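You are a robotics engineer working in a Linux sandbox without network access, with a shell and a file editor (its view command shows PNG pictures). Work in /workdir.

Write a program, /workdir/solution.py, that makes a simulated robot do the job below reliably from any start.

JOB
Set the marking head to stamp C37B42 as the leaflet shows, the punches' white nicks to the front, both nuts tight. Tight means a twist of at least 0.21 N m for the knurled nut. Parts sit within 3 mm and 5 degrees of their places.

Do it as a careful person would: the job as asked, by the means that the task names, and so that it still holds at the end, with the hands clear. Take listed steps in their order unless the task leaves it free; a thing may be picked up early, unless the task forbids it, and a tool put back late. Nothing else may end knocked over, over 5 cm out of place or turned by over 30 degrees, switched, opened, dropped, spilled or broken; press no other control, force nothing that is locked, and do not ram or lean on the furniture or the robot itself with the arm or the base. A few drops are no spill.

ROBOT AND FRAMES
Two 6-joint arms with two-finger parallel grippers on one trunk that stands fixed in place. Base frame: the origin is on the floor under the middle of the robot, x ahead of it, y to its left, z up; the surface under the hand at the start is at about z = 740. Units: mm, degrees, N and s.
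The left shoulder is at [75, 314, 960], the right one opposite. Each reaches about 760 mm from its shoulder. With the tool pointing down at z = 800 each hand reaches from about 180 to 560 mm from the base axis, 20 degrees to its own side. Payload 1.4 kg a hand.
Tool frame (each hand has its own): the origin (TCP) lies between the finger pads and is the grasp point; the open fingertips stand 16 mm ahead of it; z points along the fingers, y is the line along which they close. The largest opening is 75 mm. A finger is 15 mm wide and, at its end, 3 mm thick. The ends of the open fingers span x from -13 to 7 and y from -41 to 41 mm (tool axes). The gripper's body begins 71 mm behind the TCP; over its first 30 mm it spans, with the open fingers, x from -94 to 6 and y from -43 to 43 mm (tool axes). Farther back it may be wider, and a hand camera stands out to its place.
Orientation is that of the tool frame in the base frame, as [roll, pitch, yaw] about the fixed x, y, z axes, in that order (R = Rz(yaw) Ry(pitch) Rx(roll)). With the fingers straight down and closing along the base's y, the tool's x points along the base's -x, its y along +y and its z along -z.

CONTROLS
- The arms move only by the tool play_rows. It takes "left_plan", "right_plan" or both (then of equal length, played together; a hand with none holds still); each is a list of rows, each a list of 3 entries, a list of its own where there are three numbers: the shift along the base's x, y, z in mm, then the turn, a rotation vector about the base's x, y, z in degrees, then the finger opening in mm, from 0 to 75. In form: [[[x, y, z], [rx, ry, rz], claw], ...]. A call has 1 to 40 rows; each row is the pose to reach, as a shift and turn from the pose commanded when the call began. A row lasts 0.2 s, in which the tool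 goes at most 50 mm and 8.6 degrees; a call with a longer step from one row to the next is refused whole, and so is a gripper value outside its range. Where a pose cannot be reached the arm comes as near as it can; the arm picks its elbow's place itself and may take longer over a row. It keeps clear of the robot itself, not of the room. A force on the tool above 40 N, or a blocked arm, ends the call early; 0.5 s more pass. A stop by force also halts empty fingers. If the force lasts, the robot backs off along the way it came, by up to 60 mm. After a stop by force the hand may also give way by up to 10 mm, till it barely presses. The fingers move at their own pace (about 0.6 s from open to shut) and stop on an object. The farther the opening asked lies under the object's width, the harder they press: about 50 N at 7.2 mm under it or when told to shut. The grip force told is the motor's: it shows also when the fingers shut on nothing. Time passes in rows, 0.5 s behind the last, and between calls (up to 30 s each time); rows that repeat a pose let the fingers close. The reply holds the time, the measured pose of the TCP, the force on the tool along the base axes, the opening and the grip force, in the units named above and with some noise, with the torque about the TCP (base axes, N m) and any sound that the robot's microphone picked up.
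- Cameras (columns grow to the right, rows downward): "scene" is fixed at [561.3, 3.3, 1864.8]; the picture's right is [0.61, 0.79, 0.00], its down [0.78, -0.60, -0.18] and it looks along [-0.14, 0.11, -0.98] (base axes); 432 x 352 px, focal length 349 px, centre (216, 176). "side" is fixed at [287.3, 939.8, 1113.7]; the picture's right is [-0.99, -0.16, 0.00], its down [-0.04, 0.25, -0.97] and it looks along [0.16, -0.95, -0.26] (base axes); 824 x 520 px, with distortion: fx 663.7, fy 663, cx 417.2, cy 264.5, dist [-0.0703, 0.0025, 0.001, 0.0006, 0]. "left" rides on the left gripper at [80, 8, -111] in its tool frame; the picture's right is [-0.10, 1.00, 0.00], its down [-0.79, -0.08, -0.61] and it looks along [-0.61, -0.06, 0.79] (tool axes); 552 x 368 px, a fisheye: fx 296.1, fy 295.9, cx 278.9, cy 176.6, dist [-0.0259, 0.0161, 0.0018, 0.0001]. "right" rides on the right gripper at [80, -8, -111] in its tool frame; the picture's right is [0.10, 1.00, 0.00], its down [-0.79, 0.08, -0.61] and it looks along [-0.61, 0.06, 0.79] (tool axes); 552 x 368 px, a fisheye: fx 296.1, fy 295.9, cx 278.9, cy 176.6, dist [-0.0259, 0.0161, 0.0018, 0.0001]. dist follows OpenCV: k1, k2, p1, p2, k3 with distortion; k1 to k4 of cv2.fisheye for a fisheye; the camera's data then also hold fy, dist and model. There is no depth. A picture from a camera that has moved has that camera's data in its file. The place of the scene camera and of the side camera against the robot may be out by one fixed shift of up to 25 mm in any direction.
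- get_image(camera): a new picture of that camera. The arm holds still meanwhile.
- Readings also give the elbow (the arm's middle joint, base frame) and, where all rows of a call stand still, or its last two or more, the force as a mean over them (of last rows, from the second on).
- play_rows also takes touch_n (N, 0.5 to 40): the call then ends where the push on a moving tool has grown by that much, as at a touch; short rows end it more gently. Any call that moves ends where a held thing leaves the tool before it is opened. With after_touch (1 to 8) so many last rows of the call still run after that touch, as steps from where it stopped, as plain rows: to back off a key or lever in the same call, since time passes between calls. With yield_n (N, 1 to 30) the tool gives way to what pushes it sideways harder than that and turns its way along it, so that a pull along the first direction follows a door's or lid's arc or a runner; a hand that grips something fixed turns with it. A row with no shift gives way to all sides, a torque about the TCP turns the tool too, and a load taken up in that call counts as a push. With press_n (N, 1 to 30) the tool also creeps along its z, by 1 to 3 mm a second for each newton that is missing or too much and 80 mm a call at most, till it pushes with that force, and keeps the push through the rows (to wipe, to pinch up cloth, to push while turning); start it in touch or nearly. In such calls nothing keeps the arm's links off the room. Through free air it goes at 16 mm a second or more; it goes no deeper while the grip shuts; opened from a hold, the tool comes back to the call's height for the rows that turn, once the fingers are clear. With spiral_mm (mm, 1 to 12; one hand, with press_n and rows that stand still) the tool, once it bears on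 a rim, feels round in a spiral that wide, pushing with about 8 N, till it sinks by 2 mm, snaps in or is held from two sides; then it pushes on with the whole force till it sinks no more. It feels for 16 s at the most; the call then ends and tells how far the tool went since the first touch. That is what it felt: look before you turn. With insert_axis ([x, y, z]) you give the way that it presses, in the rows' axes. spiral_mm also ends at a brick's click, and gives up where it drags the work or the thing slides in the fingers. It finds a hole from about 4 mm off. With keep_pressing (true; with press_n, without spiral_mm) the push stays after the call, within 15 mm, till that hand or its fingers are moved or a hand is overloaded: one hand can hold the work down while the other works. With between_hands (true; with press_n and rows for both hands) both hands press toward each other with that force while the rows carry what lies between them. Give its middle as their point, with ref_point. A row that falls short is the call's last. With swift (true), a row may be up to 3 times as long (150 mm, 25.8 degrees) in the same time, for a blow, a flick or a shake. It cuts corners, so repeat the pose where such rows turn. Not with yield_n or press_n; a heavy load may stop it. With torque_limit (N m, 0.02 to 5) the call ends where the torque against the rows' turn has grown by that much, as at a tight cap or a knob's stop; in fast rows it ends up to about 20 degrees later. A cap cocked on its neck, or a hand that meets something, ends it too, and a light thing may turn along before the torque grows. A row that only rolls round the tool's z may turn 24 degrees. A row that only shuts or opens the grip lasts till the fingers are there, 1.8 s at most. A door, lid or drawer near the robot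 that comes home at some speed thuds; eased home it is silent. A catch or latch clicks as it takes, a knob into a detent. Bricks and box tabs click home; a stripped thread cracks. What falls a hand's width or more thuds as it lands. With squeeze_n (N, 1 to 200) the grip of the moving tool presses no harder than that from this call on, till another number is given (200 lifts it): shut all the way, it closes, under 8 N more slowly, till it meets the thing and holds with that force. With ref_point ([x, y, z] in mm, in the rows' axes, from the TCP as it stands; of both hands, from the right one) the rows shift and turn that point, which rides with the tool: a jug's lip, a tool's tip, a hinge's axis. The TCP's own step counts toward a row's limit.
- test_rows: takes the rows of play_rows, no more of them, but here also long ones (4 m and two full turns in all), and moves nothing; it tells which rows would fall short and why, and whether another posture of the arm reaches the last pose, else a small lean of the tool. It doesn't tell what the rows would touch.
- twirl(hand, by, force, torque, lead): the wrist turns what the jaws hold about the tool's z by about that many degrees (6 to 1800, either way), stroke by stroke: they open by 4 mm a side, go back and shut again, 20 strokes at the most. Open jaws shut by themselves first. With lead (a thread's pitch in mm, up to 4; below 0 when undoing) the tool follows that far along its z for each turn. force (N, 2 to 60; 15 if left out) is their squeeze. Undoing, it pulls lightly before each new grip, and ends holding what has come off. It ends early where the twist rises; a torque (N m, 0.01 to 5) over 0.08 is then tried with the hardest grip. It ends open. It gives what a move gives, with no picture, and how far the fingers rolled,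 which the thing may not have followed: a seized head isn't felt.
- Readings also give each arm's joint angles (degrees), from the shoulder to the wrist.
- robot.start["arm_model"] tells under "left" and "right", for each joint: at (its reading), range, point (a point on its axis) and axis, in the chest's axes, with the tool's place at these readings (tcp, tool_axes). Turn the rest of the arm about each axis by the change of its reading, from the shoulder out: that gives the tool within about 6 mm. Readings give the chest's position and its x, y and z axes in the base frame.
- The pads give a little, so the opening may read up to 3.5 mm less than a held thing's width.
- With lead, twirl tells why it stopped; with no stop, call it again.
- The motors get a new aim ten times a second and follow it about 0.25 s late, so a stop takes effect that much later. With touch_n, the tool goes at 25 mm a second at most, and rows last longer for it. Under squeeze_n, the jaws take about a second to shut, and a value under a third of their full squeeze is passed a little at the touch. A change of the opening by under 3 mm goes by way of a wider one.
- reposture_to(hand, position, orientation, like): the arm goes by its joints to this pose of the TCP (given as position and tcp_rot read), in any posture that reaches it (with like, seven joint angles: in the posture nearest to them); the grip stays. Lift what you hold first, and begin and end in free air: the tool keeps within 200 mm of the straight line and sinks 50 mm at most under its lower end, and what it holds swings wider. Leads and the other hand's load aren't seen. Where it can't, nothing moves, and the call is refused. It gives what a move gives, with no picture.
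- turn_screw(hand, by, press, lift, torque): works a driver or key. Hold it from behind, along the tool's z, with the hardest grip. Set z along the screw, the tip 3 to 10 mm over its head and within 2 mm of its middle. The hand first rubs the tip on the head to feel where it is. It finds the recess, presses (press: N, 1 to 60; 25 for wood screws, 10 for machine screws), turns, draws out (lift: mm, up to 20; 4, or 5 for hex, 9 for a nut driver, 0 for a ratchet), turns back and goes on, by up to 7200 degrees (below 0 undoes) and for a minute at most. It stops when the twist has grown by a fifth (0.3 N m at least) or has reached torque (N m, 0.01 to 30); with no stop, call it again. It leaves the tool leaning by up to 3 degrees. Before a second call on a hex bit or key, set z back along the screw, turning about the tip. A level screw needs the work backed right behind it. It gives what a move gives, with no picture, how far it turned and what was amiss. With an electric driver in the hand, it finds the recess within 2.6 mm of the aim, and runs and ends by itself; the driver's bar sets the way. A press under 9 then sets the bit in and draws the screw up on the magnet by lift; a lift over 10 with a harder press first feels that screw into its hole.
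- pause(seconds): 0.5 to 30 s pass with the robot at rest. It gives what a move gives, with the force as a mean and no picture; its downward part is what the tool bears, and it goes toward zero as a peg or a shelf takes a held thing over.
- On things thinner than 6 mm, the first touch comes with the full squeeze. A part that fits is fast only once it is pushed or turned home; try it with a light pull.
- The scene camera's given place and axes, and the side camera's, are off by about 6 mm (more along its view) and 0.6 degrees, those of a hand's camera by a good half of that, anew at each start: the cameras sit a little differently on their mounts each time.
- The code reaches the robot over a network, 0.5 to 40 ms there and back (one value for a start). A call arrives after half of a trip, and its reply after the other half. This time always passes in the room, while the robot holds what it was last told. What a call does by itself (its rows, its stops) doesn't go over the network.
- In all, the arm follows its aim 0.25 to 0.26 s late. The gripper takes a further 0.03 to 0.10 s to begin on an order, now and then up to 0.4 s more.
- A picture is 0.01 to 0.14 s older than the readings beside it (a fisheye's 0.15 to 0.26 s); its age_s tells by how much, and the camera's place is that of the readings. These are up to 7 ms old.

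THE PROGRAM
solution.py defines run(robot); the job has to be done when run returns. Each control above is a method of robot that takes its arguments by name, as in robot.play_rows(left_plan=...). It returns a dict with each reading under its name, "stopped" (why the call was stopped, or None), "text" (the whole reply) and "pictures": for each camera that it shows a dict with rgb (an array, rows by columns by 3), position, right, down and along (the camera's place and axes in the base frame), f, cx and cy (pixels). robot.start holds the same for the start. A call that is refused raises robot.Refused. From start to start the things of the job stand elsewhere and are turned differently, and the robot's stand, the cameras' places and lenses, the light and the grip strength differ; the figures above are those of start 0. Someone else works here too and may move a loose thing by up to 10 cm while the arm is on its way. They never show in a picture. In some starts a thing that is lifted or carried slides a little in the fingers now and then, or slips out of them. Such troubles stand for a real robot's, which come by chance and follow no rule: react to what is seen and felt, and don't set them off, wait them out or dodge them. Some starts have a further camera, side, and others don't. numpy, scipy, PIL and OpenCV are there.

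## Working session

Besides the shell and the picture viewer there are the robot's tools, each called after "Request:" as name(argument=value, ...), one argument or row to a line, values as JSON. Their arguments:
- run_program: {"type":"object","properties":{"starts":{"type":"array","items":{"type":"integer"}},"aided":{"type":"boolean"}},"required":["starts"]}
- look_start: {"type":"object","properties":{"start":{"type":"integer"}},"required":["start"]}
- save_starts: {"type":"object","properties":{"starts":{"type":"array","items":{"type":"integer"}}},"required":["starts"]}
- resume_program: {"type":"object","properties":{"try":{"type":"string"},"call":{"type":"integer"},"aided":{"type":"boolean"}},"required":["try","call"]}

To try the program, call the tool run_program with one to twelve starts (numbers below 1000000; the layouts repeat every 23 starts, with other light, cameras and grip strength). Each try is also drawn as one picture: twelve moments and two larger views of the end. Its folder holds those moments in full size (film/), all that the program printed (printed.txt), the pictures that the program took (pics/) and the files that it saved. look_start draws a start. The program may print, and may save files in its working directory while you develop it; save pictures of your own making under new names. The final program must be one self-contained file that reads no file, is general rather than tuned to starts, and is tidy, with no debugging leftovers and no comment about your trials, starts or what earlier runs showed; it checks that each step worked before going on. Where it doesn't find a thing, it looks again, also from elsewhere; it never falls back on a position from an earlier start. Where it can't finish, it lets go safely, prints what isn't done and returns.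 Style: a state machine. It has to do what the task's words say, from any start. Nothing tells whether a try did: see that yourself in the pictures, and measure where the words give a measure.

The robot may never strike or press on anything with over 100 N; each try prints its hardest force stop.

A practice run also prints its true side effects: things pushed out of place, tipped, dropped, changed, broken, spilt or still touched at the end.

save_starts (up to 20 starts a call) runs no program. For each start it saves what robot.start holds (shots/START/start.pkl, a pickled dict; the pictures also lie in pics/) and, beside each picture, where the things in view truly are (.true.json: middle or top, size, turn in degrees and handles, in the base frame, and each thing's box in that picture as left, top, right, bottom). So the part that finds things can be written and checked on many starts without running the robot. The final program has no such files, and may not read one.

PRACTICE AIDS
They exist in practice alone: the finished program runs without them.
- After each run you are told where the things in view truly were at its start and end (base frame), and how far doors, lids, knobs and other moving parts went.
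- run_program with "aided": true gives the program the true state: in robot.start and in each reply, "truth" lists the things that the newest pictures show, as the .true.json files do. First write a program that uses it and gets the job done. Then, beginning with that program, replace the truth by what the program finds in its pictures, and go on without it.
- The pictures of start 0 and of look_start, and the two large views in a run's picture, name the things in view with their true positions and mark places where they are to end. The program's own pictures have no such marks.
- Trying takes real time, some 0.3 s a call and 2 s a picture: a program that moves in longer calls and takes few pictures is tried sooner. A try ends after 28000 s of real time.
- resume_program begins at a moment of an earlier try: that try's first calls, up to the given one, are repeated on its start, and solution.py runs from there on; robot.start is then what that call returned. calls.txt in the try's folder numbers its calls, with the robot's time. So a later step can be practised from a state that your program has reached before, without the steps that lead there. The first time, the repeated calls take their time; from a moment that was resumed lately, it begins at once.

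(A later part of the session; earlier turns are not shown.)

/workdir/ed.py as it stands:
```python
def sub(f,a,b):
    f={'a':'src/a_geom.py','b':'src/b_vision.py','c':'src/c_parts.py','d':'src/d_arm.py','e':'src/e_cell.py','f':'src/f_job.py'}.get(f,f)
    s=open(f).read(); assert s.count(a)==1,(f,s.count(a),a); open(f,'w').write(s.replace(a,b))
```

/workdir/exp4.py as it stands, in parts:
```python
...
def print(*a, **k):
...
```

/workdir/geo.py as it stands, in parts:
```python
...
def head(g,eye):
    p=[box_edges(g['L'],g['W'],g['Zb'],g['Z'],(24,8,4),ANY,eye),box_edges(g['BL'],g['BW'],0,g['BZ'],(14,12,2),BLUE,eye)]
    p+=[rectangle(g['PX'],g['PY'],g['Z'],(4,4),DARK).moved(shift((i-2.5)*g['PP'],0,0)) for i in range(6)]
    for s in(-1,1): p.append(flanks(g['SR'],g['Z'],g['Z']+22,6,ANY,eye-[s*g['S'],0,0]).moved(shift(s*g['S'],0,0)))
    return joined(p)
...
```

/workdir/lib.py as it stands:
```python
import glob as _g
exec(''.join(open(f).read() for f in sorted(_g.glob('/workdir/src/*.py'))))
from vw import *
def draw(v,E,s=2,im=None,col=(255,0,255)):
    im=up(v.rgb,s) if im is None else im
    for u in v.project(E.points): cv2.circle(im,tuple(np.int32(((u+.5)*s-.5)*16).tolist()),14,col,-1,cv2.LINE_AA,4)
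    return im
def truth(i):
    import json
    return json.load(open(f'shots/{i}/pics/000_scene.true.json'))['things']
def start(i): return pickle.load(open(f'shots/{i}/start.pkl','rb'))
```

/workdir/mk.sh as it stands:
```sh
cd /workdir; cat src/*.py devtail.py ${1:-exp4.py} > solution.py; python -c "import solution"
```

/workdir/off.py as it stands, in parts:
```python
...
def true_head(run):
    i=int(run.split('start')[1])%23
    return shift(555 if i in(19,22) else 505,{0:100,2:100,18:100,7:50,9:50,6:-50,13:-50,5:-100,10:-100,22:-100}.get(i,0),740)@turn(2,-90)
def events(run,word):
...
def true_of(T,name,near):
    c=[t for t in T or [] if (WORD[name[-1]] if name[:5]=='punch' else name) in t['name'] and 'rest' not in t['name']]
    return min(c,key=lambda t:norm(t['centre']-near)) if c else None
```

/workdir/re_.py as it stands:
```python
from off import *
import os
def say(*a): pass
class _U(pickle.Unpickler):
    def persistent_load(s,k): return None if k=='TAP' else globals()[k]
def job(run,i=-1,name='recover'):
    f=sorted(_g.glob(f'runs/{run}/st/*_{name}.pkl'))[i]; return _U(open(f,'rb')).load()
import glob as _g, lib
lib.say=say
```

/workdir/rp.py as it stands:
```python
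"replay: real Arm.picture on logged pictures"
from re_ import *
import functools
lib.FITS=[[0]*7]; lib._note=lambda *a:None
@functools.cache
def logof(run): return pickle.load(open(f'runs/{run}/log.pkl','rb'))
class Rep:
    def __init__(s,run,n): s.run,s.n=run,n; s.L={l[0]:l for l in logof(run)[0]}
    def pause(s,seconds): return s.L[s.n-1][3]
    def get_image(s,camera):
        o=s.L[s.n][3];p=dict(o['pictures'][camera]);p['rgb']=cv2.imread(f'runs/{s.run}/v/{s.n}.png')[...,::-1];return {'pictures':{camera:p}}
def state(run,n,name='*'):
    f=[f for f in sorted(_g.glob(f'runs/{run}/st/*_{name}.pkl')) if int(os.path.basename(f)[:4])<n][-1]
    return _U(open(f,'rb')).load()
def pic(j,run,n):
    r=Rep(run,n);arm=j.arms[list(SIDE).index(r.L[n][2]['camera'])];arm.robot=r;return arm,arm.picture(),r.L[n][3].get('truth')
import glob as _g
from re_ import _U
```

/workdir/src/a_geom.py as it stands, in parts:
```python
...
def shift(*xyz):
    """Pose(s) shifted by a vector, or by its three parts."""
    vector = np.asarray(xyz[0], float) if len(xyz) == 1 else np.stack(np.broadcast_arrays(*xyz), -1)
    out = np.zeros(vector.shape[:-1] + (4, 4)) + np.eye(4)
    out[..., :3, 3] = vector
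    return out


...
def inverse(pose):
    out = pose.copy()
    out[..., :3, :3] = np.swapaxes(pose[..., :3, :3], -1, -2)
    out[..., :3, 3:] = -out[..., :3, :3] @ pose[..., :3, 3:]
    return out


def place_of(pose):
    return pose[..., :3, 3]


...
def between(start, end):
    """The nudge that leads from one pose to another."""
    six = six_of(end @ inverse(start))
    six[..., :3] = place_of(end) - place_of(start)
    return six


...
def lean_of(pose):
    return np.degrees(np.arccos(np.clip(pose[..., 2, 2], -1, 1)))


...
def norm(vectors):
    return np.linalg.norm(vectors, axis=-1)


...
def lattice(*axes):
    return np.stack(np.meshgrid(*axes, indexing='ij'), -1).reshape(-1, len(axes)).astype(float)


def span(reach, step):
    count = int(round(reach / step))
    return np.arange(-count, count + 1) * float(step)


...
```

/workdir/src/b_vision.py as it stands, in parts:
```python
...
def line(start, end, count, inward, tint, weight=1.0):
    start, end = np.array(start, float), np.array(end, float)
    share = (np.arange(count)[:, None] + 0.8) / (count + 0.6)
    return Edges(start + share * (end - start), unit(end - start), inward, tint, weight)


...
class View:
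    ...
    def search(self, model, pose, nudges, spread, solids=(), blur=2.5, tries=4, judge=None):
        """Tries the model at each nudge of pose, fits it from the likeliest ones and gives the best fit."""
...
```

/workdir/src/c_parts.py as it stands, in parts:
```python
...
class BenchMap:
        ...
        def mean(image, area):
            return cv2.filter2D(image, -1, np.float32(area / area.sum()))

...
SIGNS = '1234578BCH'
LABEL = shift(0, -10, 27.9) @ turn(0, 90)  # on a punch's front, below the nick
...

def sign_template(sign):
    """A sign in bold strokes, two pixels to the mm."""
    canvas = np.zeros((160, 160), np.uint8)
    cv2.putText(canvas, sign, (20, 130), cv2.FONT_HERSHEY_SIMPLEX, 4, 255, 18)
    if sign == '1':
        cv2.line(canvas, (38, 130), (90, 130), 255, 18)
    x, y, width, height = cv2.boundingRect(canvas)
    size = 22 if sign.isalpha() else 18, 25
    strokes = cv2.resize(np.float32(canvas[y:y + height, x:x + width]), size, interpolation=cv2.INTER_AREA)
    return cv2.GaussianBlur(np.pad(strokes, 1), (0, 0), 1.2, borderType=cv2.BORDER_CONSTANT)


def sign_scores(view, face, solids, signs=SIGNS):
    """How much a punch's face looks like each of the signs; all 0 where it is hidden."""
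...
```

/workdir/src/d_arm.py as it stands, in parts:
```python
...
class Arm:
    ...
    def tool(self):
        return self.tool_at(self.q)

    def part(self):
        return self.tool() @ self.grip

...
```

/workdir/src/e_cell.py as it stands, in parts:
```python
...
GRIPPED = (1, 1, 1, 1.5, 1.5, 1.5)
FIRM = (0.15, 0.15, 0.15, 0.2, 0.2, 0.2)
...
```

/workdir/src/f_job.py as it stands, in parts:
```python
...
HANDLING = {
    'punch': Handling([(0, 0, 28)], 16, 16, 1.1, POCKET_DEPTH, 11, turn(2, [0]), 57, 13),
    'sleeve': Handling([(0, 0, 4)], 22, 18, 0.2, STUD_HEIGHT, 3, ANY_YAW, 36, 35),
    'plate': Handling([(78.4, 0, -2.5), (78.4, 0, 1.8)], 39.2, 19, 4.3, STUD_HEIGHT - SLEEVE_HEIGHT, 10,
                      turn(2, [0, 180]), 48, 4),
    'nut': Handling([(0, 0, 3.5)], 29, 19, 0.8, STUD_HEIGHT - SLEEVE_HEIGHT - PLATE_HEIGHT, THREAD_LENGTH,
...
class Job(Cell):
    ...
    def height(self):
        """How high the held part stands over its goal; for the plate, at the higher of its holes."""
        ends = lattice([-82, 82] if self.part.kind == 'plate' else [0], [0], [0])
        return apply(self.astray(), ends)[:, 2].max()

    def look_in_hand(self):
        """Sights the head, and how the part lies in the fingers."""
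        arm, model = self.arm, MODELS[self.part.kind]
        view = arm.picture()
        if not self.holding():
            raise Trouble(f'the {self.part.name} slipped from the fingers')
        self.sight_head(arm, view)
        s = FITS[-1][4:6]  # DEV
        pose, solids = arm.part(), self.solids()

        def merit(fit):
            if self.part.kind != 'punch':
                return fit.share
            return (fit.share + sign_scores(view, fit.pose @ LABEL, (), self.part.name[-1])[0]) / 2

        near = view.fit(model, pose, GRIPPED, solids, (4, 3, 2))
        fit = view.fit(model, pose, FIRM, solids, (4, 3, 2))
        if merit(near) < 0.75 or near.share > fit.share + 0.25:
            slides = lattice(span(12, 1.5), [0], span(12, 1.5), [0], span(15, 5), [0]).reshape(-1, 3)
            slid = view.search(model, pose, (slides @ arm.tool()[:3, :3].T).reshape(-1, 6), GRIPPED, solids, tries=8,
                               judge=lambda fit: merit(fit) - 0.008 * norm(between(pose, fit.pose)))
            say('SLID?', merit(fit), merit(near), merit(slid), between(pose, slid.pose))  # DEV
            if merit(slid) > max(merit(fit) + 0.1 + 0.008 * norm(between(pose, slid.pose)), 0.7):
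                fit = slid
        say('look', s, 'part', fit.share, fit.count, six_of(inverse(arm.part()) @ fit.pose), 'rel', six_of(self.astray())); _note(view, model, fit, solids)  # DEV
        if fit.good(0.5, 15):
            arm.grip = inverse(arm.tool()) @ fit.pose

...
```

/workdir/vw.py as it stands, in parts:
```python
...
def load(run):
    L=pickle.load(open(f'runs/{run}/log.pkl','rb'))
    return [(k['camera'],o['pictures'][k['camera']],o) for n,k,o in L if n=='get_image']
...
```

View /workdir/pics/a.png

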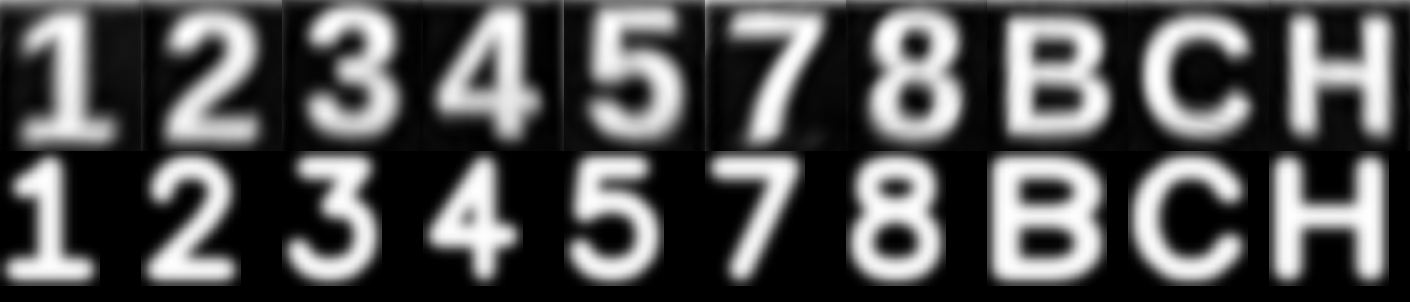

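```bash
cd /workdir && python - <<'E'
from ed import sub
sub('c','''    cv2.putText(canvas, sign, (20, 130), cv2.FONT_HERSHEY_SIMPLEX, 4, 255, 18)
    if sign == '1':
        cv2.line(canvas, (38, 130), (90, 130), 255, 18)
''','''    if sign in STROKES:
        cv2.polylines(canvas, [20 + 4 * np.array(STROKES[sign], np.int32)], False, 255, 17)
    else:
        cv2.putText(canvas, sign, (20, 130), cv2.FONT_HERSHEY_SIMPLEX, 4, 255, 18)
''')
sub('c','''

def sign_template(sign):''','''# The signs that OpenCV's font draws otherwise than the punches bear them.
STROKES = {'1': [(1, 3), (7, 0), (7, 20), (0, 20), (13, 20)],
           '3': [(1, 4), (3, 1), (7, 0), (11, 1), (12, 5), (10, 9), (6, 10), (11, 11), (13, 15), (11, 19), (7, 20),
                 (3, 19), (1, 16)],
           '4': [(11, 20), (11, 0), (9, 0), (0, 15), (14, 15)]}


@functools.cache
def sign_template(sign):''')
sub('c',"size = 22 if sign.isalpha() else 18, 25","size = 22 if sign.isalpha() else 20 if sign == '4' else 18, 25")
sub('f','''        near = view.fit(model, pose, GRIPPED, solids, (4, 3, 2))
        fit = view.fit(model, pose, FIRM, solids, (4, 3, 2))
        if merit(near) < 0.75 or near.share > fit.share + 0.25:
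            slides = lattice(span(12, 1.5), [0], span(12, 1.5), [0], span(15, 5), [0]).reshape(-1, 3)
            slid = view.search(model, pose, (slides @ arm.tool()[:3, :3].T).reshape(-1, 6), GRIPPED, solids, tries=8,
                               judge=lambda fit: merit(fit) - 0.008 * norm(between(pose, fit.pose)))
            say('SLID?', merit(fit), merit(near), merit(slid), between(pose, slid.pose))  # DEV
            if merit(slid) > max(merit(fit) + 0.1 + 0.008 * norm(between(pose, slid.pose)), 0.7):
                fit = slid
''','''        fit, slid = (view.fit(model, pose, spread, solids, (4, 3, 2)) for spread in (FIRM, GRIPPED))
        if merit(slid) < 0.8:
            slides = lattice(span(12, 1.5), [0], span(12, 1.5), [0], span(15, 5), [0]).reshape(-1, 3)
            nudges = (slides @ arm.tool()[:3, :3].T).reshape(-1, 6)
            slid = max(slid, view.search(model, pose, nudges, GRIPPED, solids, tries=8, judge=merit), key=merit)
        if merit(slid) > max(merit(fit) + 0.1, 0.65):
            say('SLID', merit(fit), merit(slid), between(pose, slid.pose))  # DEV
            fit = slid
''')
sub('f','''            if self.part.kind != 'punch':
                return fit.share
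            return (fit.share + sign_scores(view, fit.pose @ LABEL, (), self.part.name[-1])[0]) / 2
''','''            label = sign_scores(view, fit.pose @ LABEL, (), self.part.name[-1]) if self.part.kind == 'punch' else []
            return np.mean([fit.share, *label]) - 0.008 * norm(between(pose, fit.pose))
''')
E
cat > t2.py <<'E'
from lib import *
M=pickle.load(open('signs.pkl','rb'))
for s,m in M.items():
    p=np.pad(cv2.resize(m,None,fx=.2,fy=.2,interpolation=cv2.INTER_AREA),2,mode='edge')
    print(s,np.array([cv2.matchTemplate(p,sign_template(t),cv2.TM_CCOEFF_NORMED).max() for t in SIGNS]))
E
python t2.py
cat > t.py <<'E'
from rp import *
import sys
for run in sys.argv[1:]:
    out=[]
    lib.say=lambda *a: out.append(a)
    ev=events(run,'look');br=sorted(int(os.path.basename(f)[:4]) for f in glob.glob(f'runs/{run}/st/*_bring.pkl'));tk={e[0] for e in events(run,'take')}
    for b in br:
        if b-1 not in tk: continue
        j=state(run,b+1,'bring')
        for t in j.things:
            t.__dict__.setdefault('home',t.seat is not None and t is not j.part)
        j.__dict__.setdefault('width',HANDLING[j.part.kind].width)
        for n,name,lean,l in [e for e in ev if b<e[0]<b+14][:2]:
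            j.arm.robot=Rep(run,n);out.clear();g=j.arm.grip.copy()
            try: j.look_in_hand()
            except Trouble as e: print(e);break
            a,v,T=pic(j,run,n);W=true_head(run)@inverse(j.head.pose);t=true_of(T,name,place_of(W@a.part()))
            s=[o for o in out if o[0]=='SLID']
            if t is None: continue
            e=[place_of(W@a.tool()@x@shift(0,0,HH[j.part.kind]))-t['centre'] for x in(g,a.grip)]
            if s or norm(e[1]*[1,1,.6])>2.2: print(run,n,name,lean,[np.array(o[1:3]) for o in s],e[0].round(1),e[1].round(1),t['tilt'],lean_of(W@a.part()).round())
E
(python t.py 020_start{3,5,10,12,16,17,18,19,20,21,22,23} > /tmp/a1 2>&1 & python t.py $(cd runs; ls -d 017* 018*) > /tmp/a2 2>&1; wait); cat /tmp/a1 /tmp/a2 | cut -c1-200
```

```text
1 [ 0.93  0.65  0.68  0.5   0.42  0.62  0.39  0.12  0.18 -0.19]
2 [ 0.48  0.92  0.6   0.44  0.26  0.67  0.42  0.32  0.33 -0.14]
3 [ 0.64  0.71  0.91  0.65  0.59  0.53  0.7   0.47  0.44 -0.03]
4 [0.66 0.26 0.48 0.95 0.39 0.35 0.5  0.2  0.26 0.22]
5 [0.42 0.26 0.56 0.44 0.89 0.34 0.73 0.56 0.4  0.04]
7 [ 0.46  0.64  0.45  0.35  0.21  0.96  0.2   0.1   0.12 -0.11]
8 [0.47 0.49 0.75 0.53 0.69 0.37 0.92 0.56 0.49 0.07]
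B [0.61 0.37 0.55 0.34 0.5  0.38 0.71 0.88 0.64 0.46]
C [0.59 0.35 0.43 0.39 0.31 0.45 0.38 0.56 0.98 0.12]
H [0.49 0.25 0.27 0.5  0.23 0.42 0.27 0.68 0.22 0.89]
020_start10 456 punch 7 15.0 [array([0.71, 0.91])] [ 3.5  0.2 -2.7] [ 3.   0.7 -2.3] 2 3.0
020_start10 459 punch 7 15.0 [] [ 3.5  0.4 -1.7] [ 3.5  0.4 -1.7] 2 3.0
020_start10 596 punch 4 15.0 [array([0.65, 0.93])] [ 0.7 -0.   3.5] [-0.9 -0.   2.8] 1 2.0
020_start12 111 punch 7 27.0 [array([0.76, 0.96])] [ 0.7 -0.5  2.8] [-0.7 -0.3  1.9] 1 1.0
020_start16 115 punch 3 18.0 [array([0.55, 0.92])] [1.3 0.2 3.1] [-0.6  0.2  1.9] 1 2.0
020_start16 139 punch 7 27.0 [array([0.77, 0.96])] [ 1.1 -0.1  2.4] [-0.1  0.   1.3] 2 1.0
020_start16 188 punch 4 21.0 [array([0.84, 0.94])] [ 0.  -0.3 -0. ] [ 0.5 -0.5  0.6] 2 2.0
020_start17 118 punch C 24.0 [array([0.86, 0.97])] [-0.5  0.3  1.7] [-0.7  0.   1.5] 0 2.0
020_start17 121 punch C 24.0 [array([0.8 , 0.94])] [-0.9 -0.1  3.4] [-1.3 -0.1  2.4] 1 5.0
020_start19 301 punch 4 33.0 [] [-2.4  0.4 -2.1] [-2.4  0.4 -2.2] 12 0.0
020_start19 304 punch 4 33.0 [] [-2.8  0.3 -1.9] [-2.8  0.3 -2. ] 12 0.0
020_start22 565 nut 30.0 [] [-1.6 -2.   1.3] [-1.4 -2.   1.3] 0 0.0
020_start22 568 nut 30.0 [] [-1.4 -2.5  1.4] [-1.4 -2.5  1.4] 0 0.0
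017_start1 168 punch 2 18.0 [array([0.79, 0.93])] [ 0.  -0.5  0.1] [ 1.2 -0.3  0.9] 0 2.0
017_start3 108 punch 7 30.0 [array([0.78, 0.91])] [ 0.5 -0.5  1.1] [-0.4 -0.3  0.6] 1 0.0
017_start3 154 punch 4 24.0 [array([0.76, 0.89])] [ 0.6 -0.2  2. ] [-0.2 -0.1  1.5] 0 1.0
018_start0 90 punch 3 15.0 [array([0.78, 0.92])] [-0.3  0.1  1. ] [0.6 0.1 1.3] 0 2.0
018_start0 225 sleeve 48.0 [] [ 2.5 -0.6 -0.4] [ 2.6 -0.6 -0.2] 0 0.0
018_start0 228 sleeve 48.0 [] [ 2.3 -0.5  0.4] [ 2.3 -0.5  0.4] 1 0.0
018_start13 115 punch 7 36.0 [array([0.83, 0.96])] [ 1.2 -0.3  2. ] [-0.1 -0.3  1.7] 1 2.0
018_start13 141 punch B 30.0 [array([0.77, 0.92])] [0.3 0.  0.1] [ 0.1 -0.3  1. ] 2 3.0
018_start13 164 punch 4 27.0 [array([0.84, 0.94])] [-0.2 -0.4  1.6] [-0.9 -0.3  1.9] 0 2.0
018_start14 481 nut 39.0 [] [-1.3 -1.9  1.5] [-1.3 -2.   1.3] 1 1.0
018_start14 484 nut 39.0 [] [-1.4 -2.8  1.5] [-1.4 -2.8  1.4] 1 1.0
018_start6 101 punch 7 39.0 [array([0.79, 0.95])] [-0.1 -0.6 -0.4] [ 0.2 -0.6  0.8] 0 2.0
018_start6 153 punch 4 30.0 [array([0.82, 0.94])] [0.5 0.5 0.1] [0.4 0.2 0.9] 1 2.0
018_start7 124 punch B 18.0 [array([0.84, 0.95])] [0.3 0.5 1.6] [-0.1  0.6  1.2] 1 2.0
018_start7 172 punch 2 15.0 [array([0.78, 0.93])] [ 0.3 -0.4 -1.2] [ 1.2 -0.5 -0.3] 0 1.0
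018_start9 178 punch 2 15.0 [array([0.79, 0.93])] [-0.  -0.1  0.7] [ 0.4 -0.5  1.1] 1 2.0
018_start9 232 sleeve 42.0 [array([0.73, 0.96])] [0.2 1.3 2. ] [0.5 2.1 1.6] 3 4.0
018_start9 449 nut 51.0 [array([0.39, 0.78])] [-1.2 -4.5  0.2] [-0.3 -4.1  1.1] 1 1.0
018_start9 453 nut 51.0 [] [-1.3 -3.4  1.1] [-1.3 -3.4  1.1] 6 5.0
```

```bash
cd /workdir && python - <<'E'
from ed import sub
sub('f','''                    if self.height() < how.release + 5:
''','''                    say('in', self.height() - how.release)  # DEV
                    if self.height() < how.release + 3.5:
''')
sub('f',"part.name[-1]) > 0.6 else None","part.name[-1]) > 0.7 else None")
E
sh mk.sh
```

```text
(no output)
```

Request:
run_program(
  starts=[26,28,33,35,16,17,18,19,20,21,27,23],
  aided=true,
)

```text
start 26: the program ran to its end; ended at 1156 s after 619 calls; force stops 0; side effects: none; picture: runs/021_start26/film.png
truly, at the start (base frame, mm): letter c punch middle [475.0, 238.0, 770.0], turned -84.0 degrees; figure three punch middle [522.0, 283.0, 770.0], turned -84.0 degrees; figure seven punch middle [462.0, 357.0, 770.0], turned -84.0 degrees; letter b punch middle [470.0, 277.0, 770.0], turned -84.0 degrees; figure four punch middle [526.0, 243.0, 770.0], turned -84.0 degrees; figure two punch middle [518.0, 323.0, 770.0], turned -84.0 degrees; stripper plate middle [612.0, -180.0, 758.0], turned -75.0 degrees; buffer sleeve middle [731.0, -309.0, 748.0], turned 129.0 degrees; buffer sleeve middle [375.0, 60.0, 748.0], turned 55.0 degrees; knurled nut middle [432.0, -159.0, 747.0], turned -126.0 degrees; knurled nut middle [398.0, -230.0, 747.0], turned 15.0 degrees; figure eight punch middle [466.0, 317.0, 770.0], turned -84.0 degrees; figure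 one punch middle [514.0, 362.0, 770.0], turned -84.0 degrees; type block middle [496.0, 280.0, 750.0], turned -84.0 degrees
truly, at the end (base frame, mm): letter c punch middle [505.0, -49.0, 808.0], turned -90.0 degrees; figure three punch middle [505.0, -29.0, 808.0], turned -90.0 degrees; figure seven punch middle [505.0, -9.0, 808.0], turned -90.0 degrees; letter b punch middle [505.0, 10.0, 808.0], turned -90.0 degrees; figure four punch middle [505.0, 30.0, 808.0], turned -90.0 degrees; figure two punch middle [505.0, 49.0, 808.0], turned -91.0 degrees; stripper plate middle [505.0, 0.0, 826.0], turned -90.0 degrees; buffer sleeve middle [505.0, -82.0, 814.0], turned 137.0 degrees; buffer sleeve middle [504.0, 82.0, 814.0], turned 86.0 degrees; knurled nut middle [505.0, 82.0, 837.0], turned -91.0 degrees; knurled nut middle [505.0, -82.0, 837.0], turned 39.0 degrees; figure eight punch middle [466.0, 317.0, 770.0], turned -84.0 degrees; figure one punch middle [513.0, 362.0, 770.0], turned -84.0 degrees; type block middle [496.0, 280.0, 750.0], turned -84.0 degrees; letter h punch middle [479.0, 198.0, 770.0], turned -84.0 degrees; figure five punch middle [531.0, 203.0, 770.0], turned -84.0 degrees
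The head is set to C37B42, and both nuts are tight.

start 28: the program ran to its end; ended at 1152 s after 610 calls; force stops 0; side effects: none; picture: runs/021_start28/film.png
truly, at the start (base frame, mm): letter c punch middle [488.0, 144.0, 770.0], turned -83.0 degrees; figure three punch middle [535.0, 189.0, 770.0], turned -83.0 degrees; figure seven punch middle [474.0, 263.0, 770.0], turned -83.0 degrees; letter b punch middle [484.0, 183.0, 770.0], turned -83.0 degrees; figure four punch middle [540.0, 150.0, 770.0], turned -83.0 degrees; figure two punch middle [531.0, 229.0, 770.0], turned -83.0 degrees; stripper plate middle [645.0, -310.0, 758.0], turned -98.0 degrees; buffer sleeve middle [586.0, 40.0, 748.0], turned 56.0 degrees; buffer sleeve middle [621.0, -137.0, 748.0], turned 110.0 degrees; knurled nut middle [508.0, -368.0, 747.0], turned -99.0 degrees; knurled nut middle [388.0, -409.0, 747.0], turned -103.0 degrees; figure eight punch middle [479.0, 223.0, 770.0], turned -83.0 degrees; figure one punch middle [526.0, 269.0, 770.0], turned -83.0 degrees; type block middle [510.0, 186.0, 750.0], turned -83.0 degrees; letter h punch middle [493.0, 104.0, 770.0], turned -83.0 degrees
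truly, at the end (base frame, mm): letter c punch middle [505.0, -149.0, 808.0], turned -90.0 degrees; figure three punch middle [505.0, -129.0, 808.0], turned -90.0 degrees; figure seven punch middle [505.0, -110.0, 808.0], turned -90.0 degrees; letter b punch middle [505.0, -90.0, 808.0], turned -89.0 degrees; figure four punch middle [505.0, -70.0, 808.0], turned -90.0 degrees; figure two punch middle [505.0, -51.0, 808.0], turned -90.0 degrees; stripper plate middle [505.0, -99.0, 826.0], turned -90.0 degrees; buffer sleeve middle [505.0, -18.0, 814.0], turned 45.0 degrees; buffer sleeve middle [505.0, -183.0, 814.0], turned 85.0 degrees; knurled nut middle [505.0, -18.0, 837.0], turned -59.0 degrees; knurled nut middle [505.0, -182.0, 837.0], turned -65.0 degrees; figure eight punch middle [479.0, 223.0, 770.0], turned -83.0 degrees; figure one punch middle [526.0, 269.0, 770.0], turned -83.0 degrees; type block middle [509.0, 186.0, 750.0], turned -83.0 degrees
The head is set to C37B42, and both nuts are tight.

start 33: the program ran to its end; ended at 711 s after 384 calls; force stops 0; side effects: none; picture: runs/021_start33/film.png
truly, at the start (base frame, mm): letter c punch middle [501.0, 128.0, 770.0], turned -67.0 degrees; figure three punch middle [533.0, 185.0, 770.0], turned -67.0 degrees; figure seven punch middle [455.0, 239.0, 770.0], turned -67.0 degrees; letter b punch middle [485.0, 165.0, 770.0], turned -67.0 degrees; figure four punch middle [549.0, 149.0, 770.0], turned -67.0 degrees; figure two punch middle [518.0, 222.0, 770.0], turned -67.0 degrees; stripper plate middle [611.0, -332.0, 758.0], turned -119.0 degrees; buffer sleeve middle [370.0, -62.0, 748.0], turned 73.0 degrees; buffer sleeve middle [324.0, -165.0, 748.0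], turned -82.0 degrees; knurled nut middle [375.0, -280.0, 747.0], turned -76.0 degrees; knurled nut middle [438.0, -473.0, 747.0], turned -155.0 degrees; figure one punch middle [503.0, 259.0, 770.0], turned -67.0 degrees; figure eight punch middle [470.0, 202.0, 770.0], turned -67.0 degrees; plate rest middle [611.0, -332.0, 747.0], turned -119.0 degrees; type block middle [509.0, 175.0, 750.0], turned -67.0 degrees; letter h punch middle [516.0, 92.0, 770.0], turned -67.0 degrees
truly, at the end (base frame, mm): letter c punch middle [505.0, -149.0, 808.0], turned -90.0 degrees; figure three punch middle [505.0, -129.0, 808.0], turned -90.0 degrees; figure seven punch middle [505.0, -110.0, 808.0], turned -89.0 degrees; letter b punch middle [340.0, 216.0, 750.0], turned -109.0 degrees; figure four punch middle [549.0, 149.0, 770.0], turned -68.0 degrees; figure two punch middle [519.0, 223.0, 770.0], turned -68.0 degrees; stripper plate middle [611.0, -332.0, 758.0], turned -119.0 degrees; buffer sleeve middle [370.0, -62.0, 748.0], turned 73.0 degrees; buffer sleeve middle [324.0, -165.0, 748.0], turned -82.0 degrees; knurled nut middle [375.0, -280.0, 747.0], turned -76.0 degrees; knurled nut middle [438.0, -473.0, 747.0], turned -155.0 degrees; figure eight punch middle [470.0, 203.0, 770.0], turned -67.0 degrees; figure one punch middle [503.0, 260.0, 770.0], turned -68.0 degrees; type block middle [510.0, 176.0, 750.0], turned -68.0 degrees
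Not done: punch B, punch 4, punch 2, sleeve, sleeve, plate, nut, nut.

start 35: the program ran to its end; ended at 1175 s after 604 calls; force stops 0; side effects: none; picture: runs/021_start35/film.png
truly, at the start (base frame, mm): letter c punch middle [401.0, 188.0, 770.0], turned -105.0 degrees; figure three punch middle [462.0, 213.0, 770.0], turned -105.0 degrees; figure seven punch middle [433.0, 304.0, 770.0], turned -105.0 degrees; letter b punch middle [412.0, 227.0, 770.0], turned -105.0 degrees; figure four punch middle [452.0, 174.0, 770.0], turned -105.0 degrees; figure two punch middle [472.0, 252.0, 770.0], turned -105.0 degrees; stripper plate middle [601.0, -279.0, 758.0], turned -84.0 degrees; buffer sleeve middle [599.0, 17.0, 748.0], turned -81.0 degrees; buffer sleeve middle [402.0, -395.0, 748.0], turned -89.0 degrees; knurled nut middle [506.0, -191.0, 747.0], turned -108.0 degrees; knurled nut middle [530.0, -441.0, 747.0], turned 51.0 degrees; figure eight punch middle [422.0, 265.0, 770.0], turned -105.0 degrees; figure one punch middle [483.0, 290.0, 770.0], turned -105.0 degrees; type block middle [437.0, 220.0, 750.0], turned -105.0 degrees; plate rest middle [601.0, -279.0, 747.0], turned -84.0 degrees; letter h punch middle [391.0, 149.0, 770.0], turned -105.0 degrees
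truly, at the end (base frame, mm): letter c punch middle [505.0, -49.0, 808.0], turned -90.0 degrees; figure three punch middle [505.0, -29.0, 808.0], turned -90.0 degrees; figure seven punch middle [505.0, -10.0, 808.0], turned -90.0 degrees; letter b punch middle [505.0, 10.0, 808.0], turned -90.0 degrees; figure four punch middle [505.0, 30.0, 808.0], turned -90.0 degrees; figure two punch middle [505.0, 49.0, 808.0], turned -90.0 degrees; stripper plate middle [505.0, 0.0, 826.0], turned -90.0 degrees; buffer sleeve middle [504.0, 82.0, 814.0], turned -59.0 degrees; buffer sleeve middle [505.0, -82.0, 814.0], turned -68.0 degrees; knurled nut middle [505.0, 82.0, 837.0], turned -45.0 degrees; knurled nut middle [505.0, -82.0, 837.0], turned 100.0 degrees; figure eight punch middle [422.0, 265.0, 770.0], turned -105.0 degrees; figure one punch middle [483.0, 290.0, 770.0], turned -105.0 degrees; letter h punch middle [391.0, 149.0, 770.0], turned -105.0 degrees; type block middle [437.0, 220.0, 750.0], turned -105.0 degrees; figure five punch middle [441.0, 136.0, 770.0], turned -105.0 degrees
The head is set to C37B42, and both nuts are tight.

start 16: the program ran to its end; ended at 1166 s after 611 calls; force stops 0; side effects: none; picture: runs/021_start16/film.png
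truly, at the start (base frame, mm): letter c punch middle [416.0, 171.0, 770.0], turned -88.0 degrees; figure three punch middle [467.0, 212.0, 770.0], turned -88.0 degrees; figure seven punch middle [412.0, 291.0, 770.0], turned -88.0 degrees; letter b punch middle [415.0, 211.0, 770.0], turned -88.0 degrees; figure four punch middle [468.0, 172.0, 770.0], turned -88.0 degrees; figure two punch middle [466.0, 252.0, 770.0], turned -88.0 degrees; stripper plate middle [584.0, -285.0, 758.0], turned -93.0 degrees; buffer sleeve middle [364.0, 40.0, 748.0], turned 45.0 degrees; buffer sleeve middle [614.0, 24.0, 748.0], turned 21.0 degrees; knurled nut middle [448.0, -328.0, 747.0], turned -75.0 degrees; knurled nut middle [479.0, -244.0, 747.0], turned -124.0 degrees; figure eight punch middle [414.0, 251.0, 770.0], turned -88.0 degrees; figure one punch middle [464.0, 292.0, 770.0], turned -88.0 degrees; letter h punch middle [417.0, 131.0, 770.0], turned -88.0 degrees; figure five punch middle [469.0, 132.0, 770.0], turned -88.0 degrees; type block middle [441.0, 211.0, 750.0], turned -88.0 degrees
truly, at the end (base frame, mm): letter c punch middle [505.0, -49.0, 808.0], turned -90.0 degrees; figure three punch middle [505.0, -29.0, 808.0], turned -90.0 degrees; figure seven punch middle [505.0, -9.0, 808.0], turned -90.0 degrees; letter b punch middle [505.0, 10.0, 808.0], turned -90.0 degrees; figure four punch middle [505.0, 30.0, 808.0], turned -90.0 degrees; figure two punch middle [505.0, 49.0, 808.0], turned -91.0 degrees; stripper plate middle [505.0, 1.0, 826.0], turned -90.0 degrees; buffer sleeve middle [505.0, 82.0, 814.0], turned 86.0 degrees; buffer sleeve middle [505.0, -82.0, 814.0], turned -2.0 degrees; knurled nut middle [505.0, -82.0, 837.0],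 turned -34.0 degrees; knurled nut middle [505.0, 82.0, 837.0], turned -55.0 degrees; figure eight punch middle [413.0, 251.0, 770.0], turned -88.0 degrees; figure one punch middle [464.0, 292.0, 770.0], turned -88.0 degrees; type block middle [440.0, 211.0, 750.0], turned -88.0 degrees; letter h punch middle [417.0, 131.0, 770.0], turned -88.0 degrees; figure five punch middle [469.0, 132.0, 770.0], turned -88.0 degrees
The head is set to C37B42, and both nuts are tight.

start 17: the program ran to its end; ended at 504 s after 333 calls; force stops 0; side effects: none; picture: runs/021_start17/film.png
truly, at the start (base frame, mm): letter c punch middle [455.0, 245.0, 770.0], turned -119.0 degrees; figure three punch middle [520.0, 255.0, 770.0], turned -119.0 degrees; figure seven punch middle [514.0, 350.0, 770.0], turned -119.0 degrees; letter b punch middle [474.0, 280.0, 770.0], turned -119.0 degrees; figure four punch middle [500.0, 220.0, 770.0], turned -119.0 degrees; figure two punch middle [539.0, 290.0, 770.0], turned -119.0 degrees; stripper plate middle [587.0, -186.0, 758.0], turned -83.0 degrees; buffer sleeve middle [654.0, -38.0, 748.0], turned -122.0 degrees; buffer sleeve middle [570.0, -338.0, 748.0], turned 3.0 degrees; knurled nut middle [491.0, -302.0, 747.0], turned -98.0 degrees; knurled nut middle [420.0, -259.0, 747.0], turned 51.0 degrees; figure eight punch middle [494.0, 315.0, 770.0], turned -119.0 degrees; letter h punch middle [435.0, 211.0, 770.0], turned -119.0 degrees; type block middle [497.0, 267.0, 750.0], turned -119.0 degrees; figure one punch middle [559.0, 324.0, 770.0], turned -119.0 degrees; figure five punch middle [480.0, 185.0, 770.0], turned -119.0 degrees
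truly, at the end (base frame, mm): letter c punch middle [464.0, 243.0, 770.0], turned -120.0 degrees; figure three punch middle [520.0, 255.0, 770.0], turned -119.0 degrees; figure seven punch middle [514.0, 350.0, 770.0], turned -120.0 degrees; letter b punch middle [475.0, 280.0, 770.0], turned -120.0 degrees; figure four punch middle [501.0, 220.0, 770.0], turned -119.0 degrees; figure two punch middle [540.0, 290.0, 770.0], turned -119.0 degrees; stripper plate middle [587.0, -186.0, 758.0], turned -83.0 degrees; buffer sleeve middle [654.0, -38.0, 748.0], turned -122.0 degrees; buffer sleeve middle [570.0, -338.0, 748.0], turned 3.0 degrees; knurled nut middle [491.0, -302.0, 747.0], turned -98.0 degrees; knurled nut middle [420.0, -259.0, 747.0], turned 51.0 degrees; letter h punch middle [436.0, 211.0, 770.0], turned -119.0 degrees; figure eight punch middle [495.0, 315.0, 770.0], turned -120.0 degrees; type block middle [498.0, 268.0, 750.0], turned -119.0 degrees; figure five punch middle [481.0, 185.0, 770.0], turned -119.0 degrees; figure one punch middle [560.0, 325.0, 770.0], turned -119.0 degrees
Not done: punch C, punch 3, punch 7, punch B, punch 4, punch 2, sleeve, sleeve, plate, nut, nut.

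start 18: the program ran to its end; ended at 189 s after 136 calls; force stops 0; side effects: none; picture: runs/021_start18/film.png
truly, at the start (base frame, mm): letter c punch middle [515.0, 340.0, 770.0], turned -124.0 degrees; figure three punch middle [580.0, 344.0, 770.0], turned -124.0 degrees; figure seven punch middle [582.0, 439.0, 770.0], turned -124.0 degrees; letter b punch middle [537.0, 373.0, 770.0], turned -124.0 degrees; figure four punch middle [558.0, 310.0, 770.0], turned -124.0 degrees; figure two punch middle [603.0, 377.0, 770.0], turned -124.0 degrees; stripper plate middle [634.0, -139.0, 758.0], turned -72.0 degrees; buffer sleeve middle [503.0, -61.0, 748.0], turned 139.0 degrees; buffer sleeve middle [442.0, -41.0, 748.0], turned 30.0 degrees; knurled nut middle [457.0, -155.0, 747.0], turned 160.0 degrees; knurled nut middle [538.0, -253.0, 747.0], turned -96.0 degrees; letter h punch middle [493.0, 306.0, 770.0], turned -124.0 degrees; figure eight punch middle [560.0, 406.0, 770.0], turned -124.0 degrees; type block middle [559.0, 358.0, 750.0], turned -124.0 degrees; figure five punch middle [536.0, 277.0, 770.0], turned -124.0 degrees
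truly, at the end (base frame, mm): letter c punch middle [521.0, 335.0, 769.0], turned -124.0 degrees; figure three punch middle [580.0, 344.0, 770.0], turned -124.0 degrees; figure seven punch middle [582.0, 439.0, 770.0], turned -124.0 degrees; letter b punch middle [537.0, 373.0, 770.0], turned -124.0 degrees; figure four punch middle [558.0, 310.0, 770.0], turned -124.0 degrees; figure two punch middle [603.0, 377.0, 770.0], turned -124.0 degrees; stripper plate middle [634.0, -139.0, 758.0], turned -72.0 degrees; buffer sleeve middle [503.0, -61.0, 748.0], turned 139.0 degrees; buffer sleeve middle [442.0, -41.0, 748.0], turned 30.0 degrees; knurled nut middle [457.0, -155.0, 747.0], turned 160.0 degrees; knurled nut middle [538.0, -253.0, 747.0], turned -96.0 degrees; letter h punch middle [493.0, 306.0, 770.0], turned -124.0 degrees; figure five punch middle [536.0, 277.0, 770.0], turned -124.0 degrees; figure eight punch middle [560.0, 406.0, 770.0], turned -124.0 degrees; type block middle [559.0, 358.0, 750.0], turned -124.0 degrees
Not done: punch C, punch 3, punch 7, punch B, punch 4, punch 2, sleeve, sleeve, plate, nut, nut.

start 19: the program ran to its end; ended at 1313 s after 691 calls; force stops 0; side effects: none; picture: runs/021_start19/film.png
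truly, at the start (base frame, mm): letter c punch middle [508.0, 177.0, 770.0], turned -58.0 degrees; figure three punch middle [531.0, 239.0, 770.0], turned -58.0 degrees; figure seven punch middle [444.0, 279.0, 770.0], turned -58.0 degrees; letter b punch middle [487.0, 211.0, 770.0], turned -58.0 degrees; figure four punch middle [552.0, 205.0, 770.0], turned -58.0 degrees; figure two punch middle [510.0, 273.0, 770.0], turned -58.0 degrees; stripper plate middle [667.0, -276.0, 758.0], turned -81.0 degrees; buffer sleeve middle [658.0, -16.0, 748.0], turned -164.0 degrees; buffer sleeve middle [392.0, -67.0, 748.0], turned 9.0 degrees; knurled nut middle [548.0, -257.0, 747.0], turned -107.0 degrees; knurled nut middle [534.0, -386.0, 747.0], turned -44.0 degrees; figure one punch middle [489.0, 307.0, 770.0], turned -58.0 degrees; figure eight punch middle [466.0, 245.0, 770.0], turned -58.0 degrees; type block middle [509.0, 225.0, 750.0], turned -58.0 degrees; letter h punch middle [529.0, 143.0, 770.0], turned -58.0 degrees
truly, at the end (base frame, mm): letter c punch middle [555.0, -49.0, 808.0], turned -90.0 degrees; figure three punch middle [555.0, -29.0, 808.0], turned -90.0 degrees; figure seven punch middle [555.0, -10.0, 808.0], turned -90.0 degrees; letter b punch middle [555.0, 10.0, 808.0], turned -90.0 degrees; figure four punch middle [555.0, 30.0, 808.0], turned -90.0 degrees; figure two punch middle [555.0, 49.0, 808.0], turned -90.0 degrees; stripper plate middle [555.0, 0.0, 826.0], turned -90.0 degrees; buffer sleeve middle [554.0, 82.0, 814.0], turned -162.0 degrees; buffer sleeve middle [555.0, -82.0, 814.0], turned -1.0 degrees; knurled nut middle [555.0, 82.0, 837.0], turned -44.0 degrees; knurled nut middle [555.0, -82.0, 837.0],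 turned -11.0 degrees; figure one punch middle [488.0, 307.0, 770.0], turned -58.0 degrees; figure eight punch middle [465.0, 245.0, 770.0], turned -58.0 degrees; type block middle [509.0, 225.0, 750.0], turned -58.0 degrees
The head is set to C37B42, and both nuts are tight.

start 20: the program ran to its end; ended at 1066 s after 532 calls; force stops 0; side effects: none; picture: runs/021_start20/film.png
truly, at the start (base frame, mm): letter c punch middle [388.0, 238.0, 770.0], turned -115.0 degrees; figure three punch middle [452.0, 253.0, 770.0], turned -115.0 degrees; figure seven punch middle [438.0, 347.0, 770.0], turned -115.0 degrees; letter b punch middle [405.0, 275.0, 770.0], turned -115.0 degrees; figure four punch middle [435.0, 217.0, 770.0], turned -115.0 degrees; figure two punch middle [469.0, 289.0, 770.0], turned -115.0 degrees; stripper plate middle [589.0, -220.0, 758.0], turned -101.0 degrees; buffer sleeve middle [406.0, 60.0, 748.0], turned -142.0 degrees; buffer sleeve middle [551.0, -359.0, 748.0], turned 6.0 degrees; knurled nut middle [503.0, -219.0, 747.0], turned -62.0 degrees; knurled nut middle [361.0, -306.0, 747.0], turned 80.0 degrees; figure eight punch middle [421.0, 311.0, 770.0], turned -115.0 degrees; figure one punch middle [485.0, 326.0, 770.0], turned -115.0 degrees; type block middle [428.0, 264.0, 750.0], turned -115.0 degrees; letter h punch middle [371.0, 202.0, 770.0], turned -115.0 degrees; figure five punch middle [418.0, 180.0, 770.0], turned -115.0 degrees
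truly, at the end (base frame, mm): letter c punch middle [505.0, -49.0, 808.0], turned -90.0 degrees; figure three punch middle [505.0, -29.0, 808.0], turned -90.0 degrees; figure seven punch middle [505.0, -10.0, 808.0], turned -90.0 degrees; letter b punch middle [505.0, 10.0, 808.0], turned -90.0 degrees; figure four punch middle [505.0, 30.0, 808.0], turned -90.0 degrees; figure two punch middle [505.0, 49.0, 808.0], turned -90.0 degrees; stripper plate middle [505.0, -1.0, 826.0], turned -90.0 degrees; buffer sleeve middle [505.0, 82.0, 814.0], turned -105.0 degrees; buffer sleeve middle [505.0, -82.0, 814.0], turned 16.0 degrees; knurled nut middle [505.0, 82.0, 837.0], turned -26.0 degrees; knurled nut middle [505.0, -82.0, 837.0], turned 111.0 degrees; figure eight punch middle [421.0, 311.0, 770.0], turned -115.0 degrees; letter h punch middle [371.0, 202.0, 770.0], turned -115.0 degrees; type block middle [428.0, 264.0, 750.0], turned -115.0 degrees; figure one punch middle [485.0, 326.0, 770.0], turned -115.0 degrees; figure five punch middle [418.0, 180.0, 770.0], turned -115.0 degrees
The head is set to C37B42, and both nuts are tight.

start 21: the program ran to its end; ended at 1271 s after 651 calls; force stops 0; side effects: none; picture: runs/021_start21/film.png
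truly, at the start (base frame, mm): letter c punch middle [464.0, 233.0, 770.0], turned -93.0 degrees; figure three punch middle [519.0, 270.0, 770.0], turned -93.0 degrees; figure seven punch middle [472.0, 353.0, 770.0], turned -93.0 degrees; letter b punch middle [467.0, 273.0, 770.0], turned -93.0 degrees; figure four punch middle [516.0, 230.0, 770.0], turned -93.0 degrees; figure two punch middle [521.0, 310.0, 770.0], turned -93.0 degrees; stripper plate middle [611.0, -247.0, 758.0], turned -67.0 degrees; buffer sleeve middle [673.0, 35.0, 748.0], turned 177.0 degrees; buffer sleeve middle [517.0, -409.0, 748.0], turned -2.0 degrees; knurled nut middle [478.0, -290.0, 747.0], turned -64.0 degrees; knurled nut middle [491.0, -233.0, 747.0], turned -104.0 degrees; figure eight punch middle [469.0, 313.0, 770.0], turned -93.0 degrees; figure one punch middle [523.0, 350.0, 770.0], turned -93.0 degrees; type block middle [493.0, 272.0, 750.0], turned -93.0 degrees; letter h punch middle [462.0, 193.0, 770.0], turned -93.0 degrees; figure five punch middle [514.0, 190.0, 770.0], turned -93.0 degrees
truly, at the end (base frame, mm): letter c punch middle [505.0, -49.0, 808.0], turned -90.0 degrees; figure three punch middle [505.0, -30.0, 808.0], turned -90.0 degrees; figure seven punch middle [505.0, -10.0, 808.0], turned -90.0 degrees; letter b punch middle [505.0, 10.0, 808.0], turned -90.0 degrees; figure four punch middle [505.0, 30.0, 808.0], turned -90.0 degrees; figure two punch middle [505.0, 49.0, 808.0], turned -90.0 degrees; stripper plate middle [505.0, 0.0, 826.0], turned -90.0 degrees; buffer sleeve middle [505.0, 83.0, 814.0], turned -155.0 degrees; buffer sleeve middle [505.0, -81.0, 814.0], turned 21.0 degrees; knurled nut middle [505.0, -82.0, 837.0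], turned -31.0 degrees; knurled nut middle [505.0, 82.0, 837.0], turned -46.0 degrees; figure eight punch middle [469.0, 313.0, 770.0], turned -93.0 degrees; letter h punch middle [462.0, 193.0, 770.0], turned -93.0 degrees; figure one punch middle [523.0, 350.0, 770.0], turned -93.0 degrees; type block middle [492.0, 272.0, 750.0], turned -93.0 degrees; figure five punch middle [514.0, 190.0, 770.0], turned -93.0 degrees
The head is set to C37B42, and both nuts are tight.

start 27: the program ran to its end; ended at 1301 s after 671 calls; force stops 0; side effects: none; picture: runs/021_start27/film.png
truly, at the start (base frame, mm): letter c punch middle [460.0, 206.0, 770.0], turned -53.0 degrees; figure three punch middle [477.0, 270.0, 770.0], turned -53.0 degrees; figure seven punch middle [387.0, 302.0, 770.0], turned -53.0 degrees; letter b punch middle [436.0, 238.0, 770.0], turned -53.0 degrees; figure four punch middle [502.0, 238.0, 770.0], turned -53.0 degrees; figure two punch middle [453.0, 301.0, 770.0], turned -53.0 degrees; stripper plate middle [608.0, -269.0, 758.0], turned -87.0 degrees; buffer sleeve middle [610.0, 173.0, 748.0], turned 41.0 degrees; buffer sleeve middle [676.0, 24.0, 748.0], turned 162.0 degrees; knurled nut middle [488.0, -158.0, 747.0], turned -85.0 degrees; knurled nut middle [490.0, -319.0, 747.0], turned -58.0 degrees; figure one punch middle [429.0, 333.0, 770.0], turned -53.0 degrees; figure eight punch middle [412.0, 270.0, 770.0], turned -53.0 degrees; type block middle [457.0, 254.0, 750.0], turned -53.0 degrees; letter h punch middle [484.0, 174.0, 770.0], turned -53.0 degrees; figure five punch middle [526.0, 206.0, 770.0], turned -53.0 degrees
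truly, at the end (base frame, mm): letter c punch middle [505.0, -49.0, 808.0], turned -90.0 degrees; figure three punch middle [505.0, -29.0, 808.0], turned -90.0 degrees; figure seven punch middle [505.0, -10.0, 808.0], turned -90.0 degrees; letter b punch middle [505.0, 10.0, 808.0], turned -90.0 degrees; figure four punch middle [505.0, 30.0, 808.0], turned -90.0 degrees; figure two punch middle [505.0, 49.0, 808.0], turned -91.0 degrees; stripper plate middle [504.0, 0.0, 826.0], turned -90.0 degrees; buffer sleeve middle [505.0, 82.0, 814.0], turned 21.0 degrees; buffer sleeve middle [505.0, -82.0, 814.0], turned 135.0 degrees; knurled nut middle [505.0, 82.0, 837.0], turned -3.0 degrees; knurled nut middle [505.0, -82.0, 837.0], turned -31.0 degrees; figure one punch middle [429.0, 333.0, 770.0], turned -53.0 degrees; figure eight punch middle [412.0, 270.0, 770.0], turned -53.0 degrees; type block middle [457.0, 254.0, 750.0], turned -53.0 degrees; letter h punch middle [484.0, 175.0, 770.0], turned -53.0 degrees; figure five punch middle [526.0, 206.0, 770.0], turned -53.0 degrees
The head is set to C37B42, and both nuts are tight.

start 23: the program ran to its end; ended at 1310 s after 642 calls; force stops 0; side effects: none; picture: runs/021_start23/film.png
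truly, at the start (base frame, mm): letter c punch middle [440.0, 280.0, 770.0], turned -78.0 degrees; figure three punch middle [483.0, 329.0, 770.0], turned -78.0 degrees; figure seven punch middle [416.0, 397.0, 770.0], turned -78.0 degrees; letter b punch middle [432.0, 319.0, 770.0], turned -78.0 degrees; figure four punch middle [491.0, 290.0, 770.0], turned -78.0 degrees; figure two punch middle [475.0, 368.0, 770.0], turned -78.0 degrees; stripper plate middle [611.0, -155.0, 758.0], turned -75.0 degrees; buffer sleeve middle [689.0, 67.0, 748.0], turned -163.0 degrees; buffer sleeve middle [600.0, 48.0, 748.0], turned 27.0 degrees; knurled nut middle [520.0, -105.0, 747.0], turned 92.0 degrees; knurled nut middle [492.0, -273.0, 747.0], turned -55.0 degrees; letter h punch middle [448.0, 240.0, 770.0], turned -78.0 degrees; figure eight punch middle [424.0, 358.0, 770.0], turned -78.0 degrees; figure five punch middle [499.0, 251.0, 770.0], turned -78.0 degrees; type block middle [457.0, 324.0, 750.0], turned -78.0 degrees; figure one punch middle [467.0, 408.0, 770.0], turned -78.0 degrees
truly, at the end (base frame, mm): letter c punch middle [505.0, 51.0, 808.0], turned -90.0 degrees; figure three punch middle [505.0, 71.0, 808.0], turned -89.0 degrees; figure seven punch middle [505.0, 90.0, 808.0], turned -90.0 degrees; letter b punch middle [505.0, 110.0, 808.0], turned -89.0 degrees; figure four punch middle [505.0, 130.0, 808.0], turned -89.0 degrees; figure two punch middle [505.0, 149.0, 808.0], turned -91.0 degrees; stripper plate middle [505.0, 99.0, 826.0], turned -90.0 degrees; buffer sleeve middle [504.0, 183.0, 814.0], turned -122.0 degrees; buffer sleeve middle [505.0, 18.0, 814.0], turned 67.0 degrees; knurled nut middle [505.0, 182.0, 837.0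], turned 114.0 degrees; knurled nut middle [505.0, 18.0, 837.0], turned -24.0 degrees; figure eight punch middle [424.0, 358.0, 770.0], turned -78.0 degrees; figure one punch middle [466.0, 408.0, 770.0], turned -78.0 degrees; type block middle [457.0, 324.0, 750.0], turned -78.0 degrees; letter h punch middle [448.0, 240.0, 770.0], turned -78.0 degrees; figure five punch middle [499.0, 251.0, 770.0], turned -78.0 degrees
The head is set to C37B42, and both nuts are tight.
```

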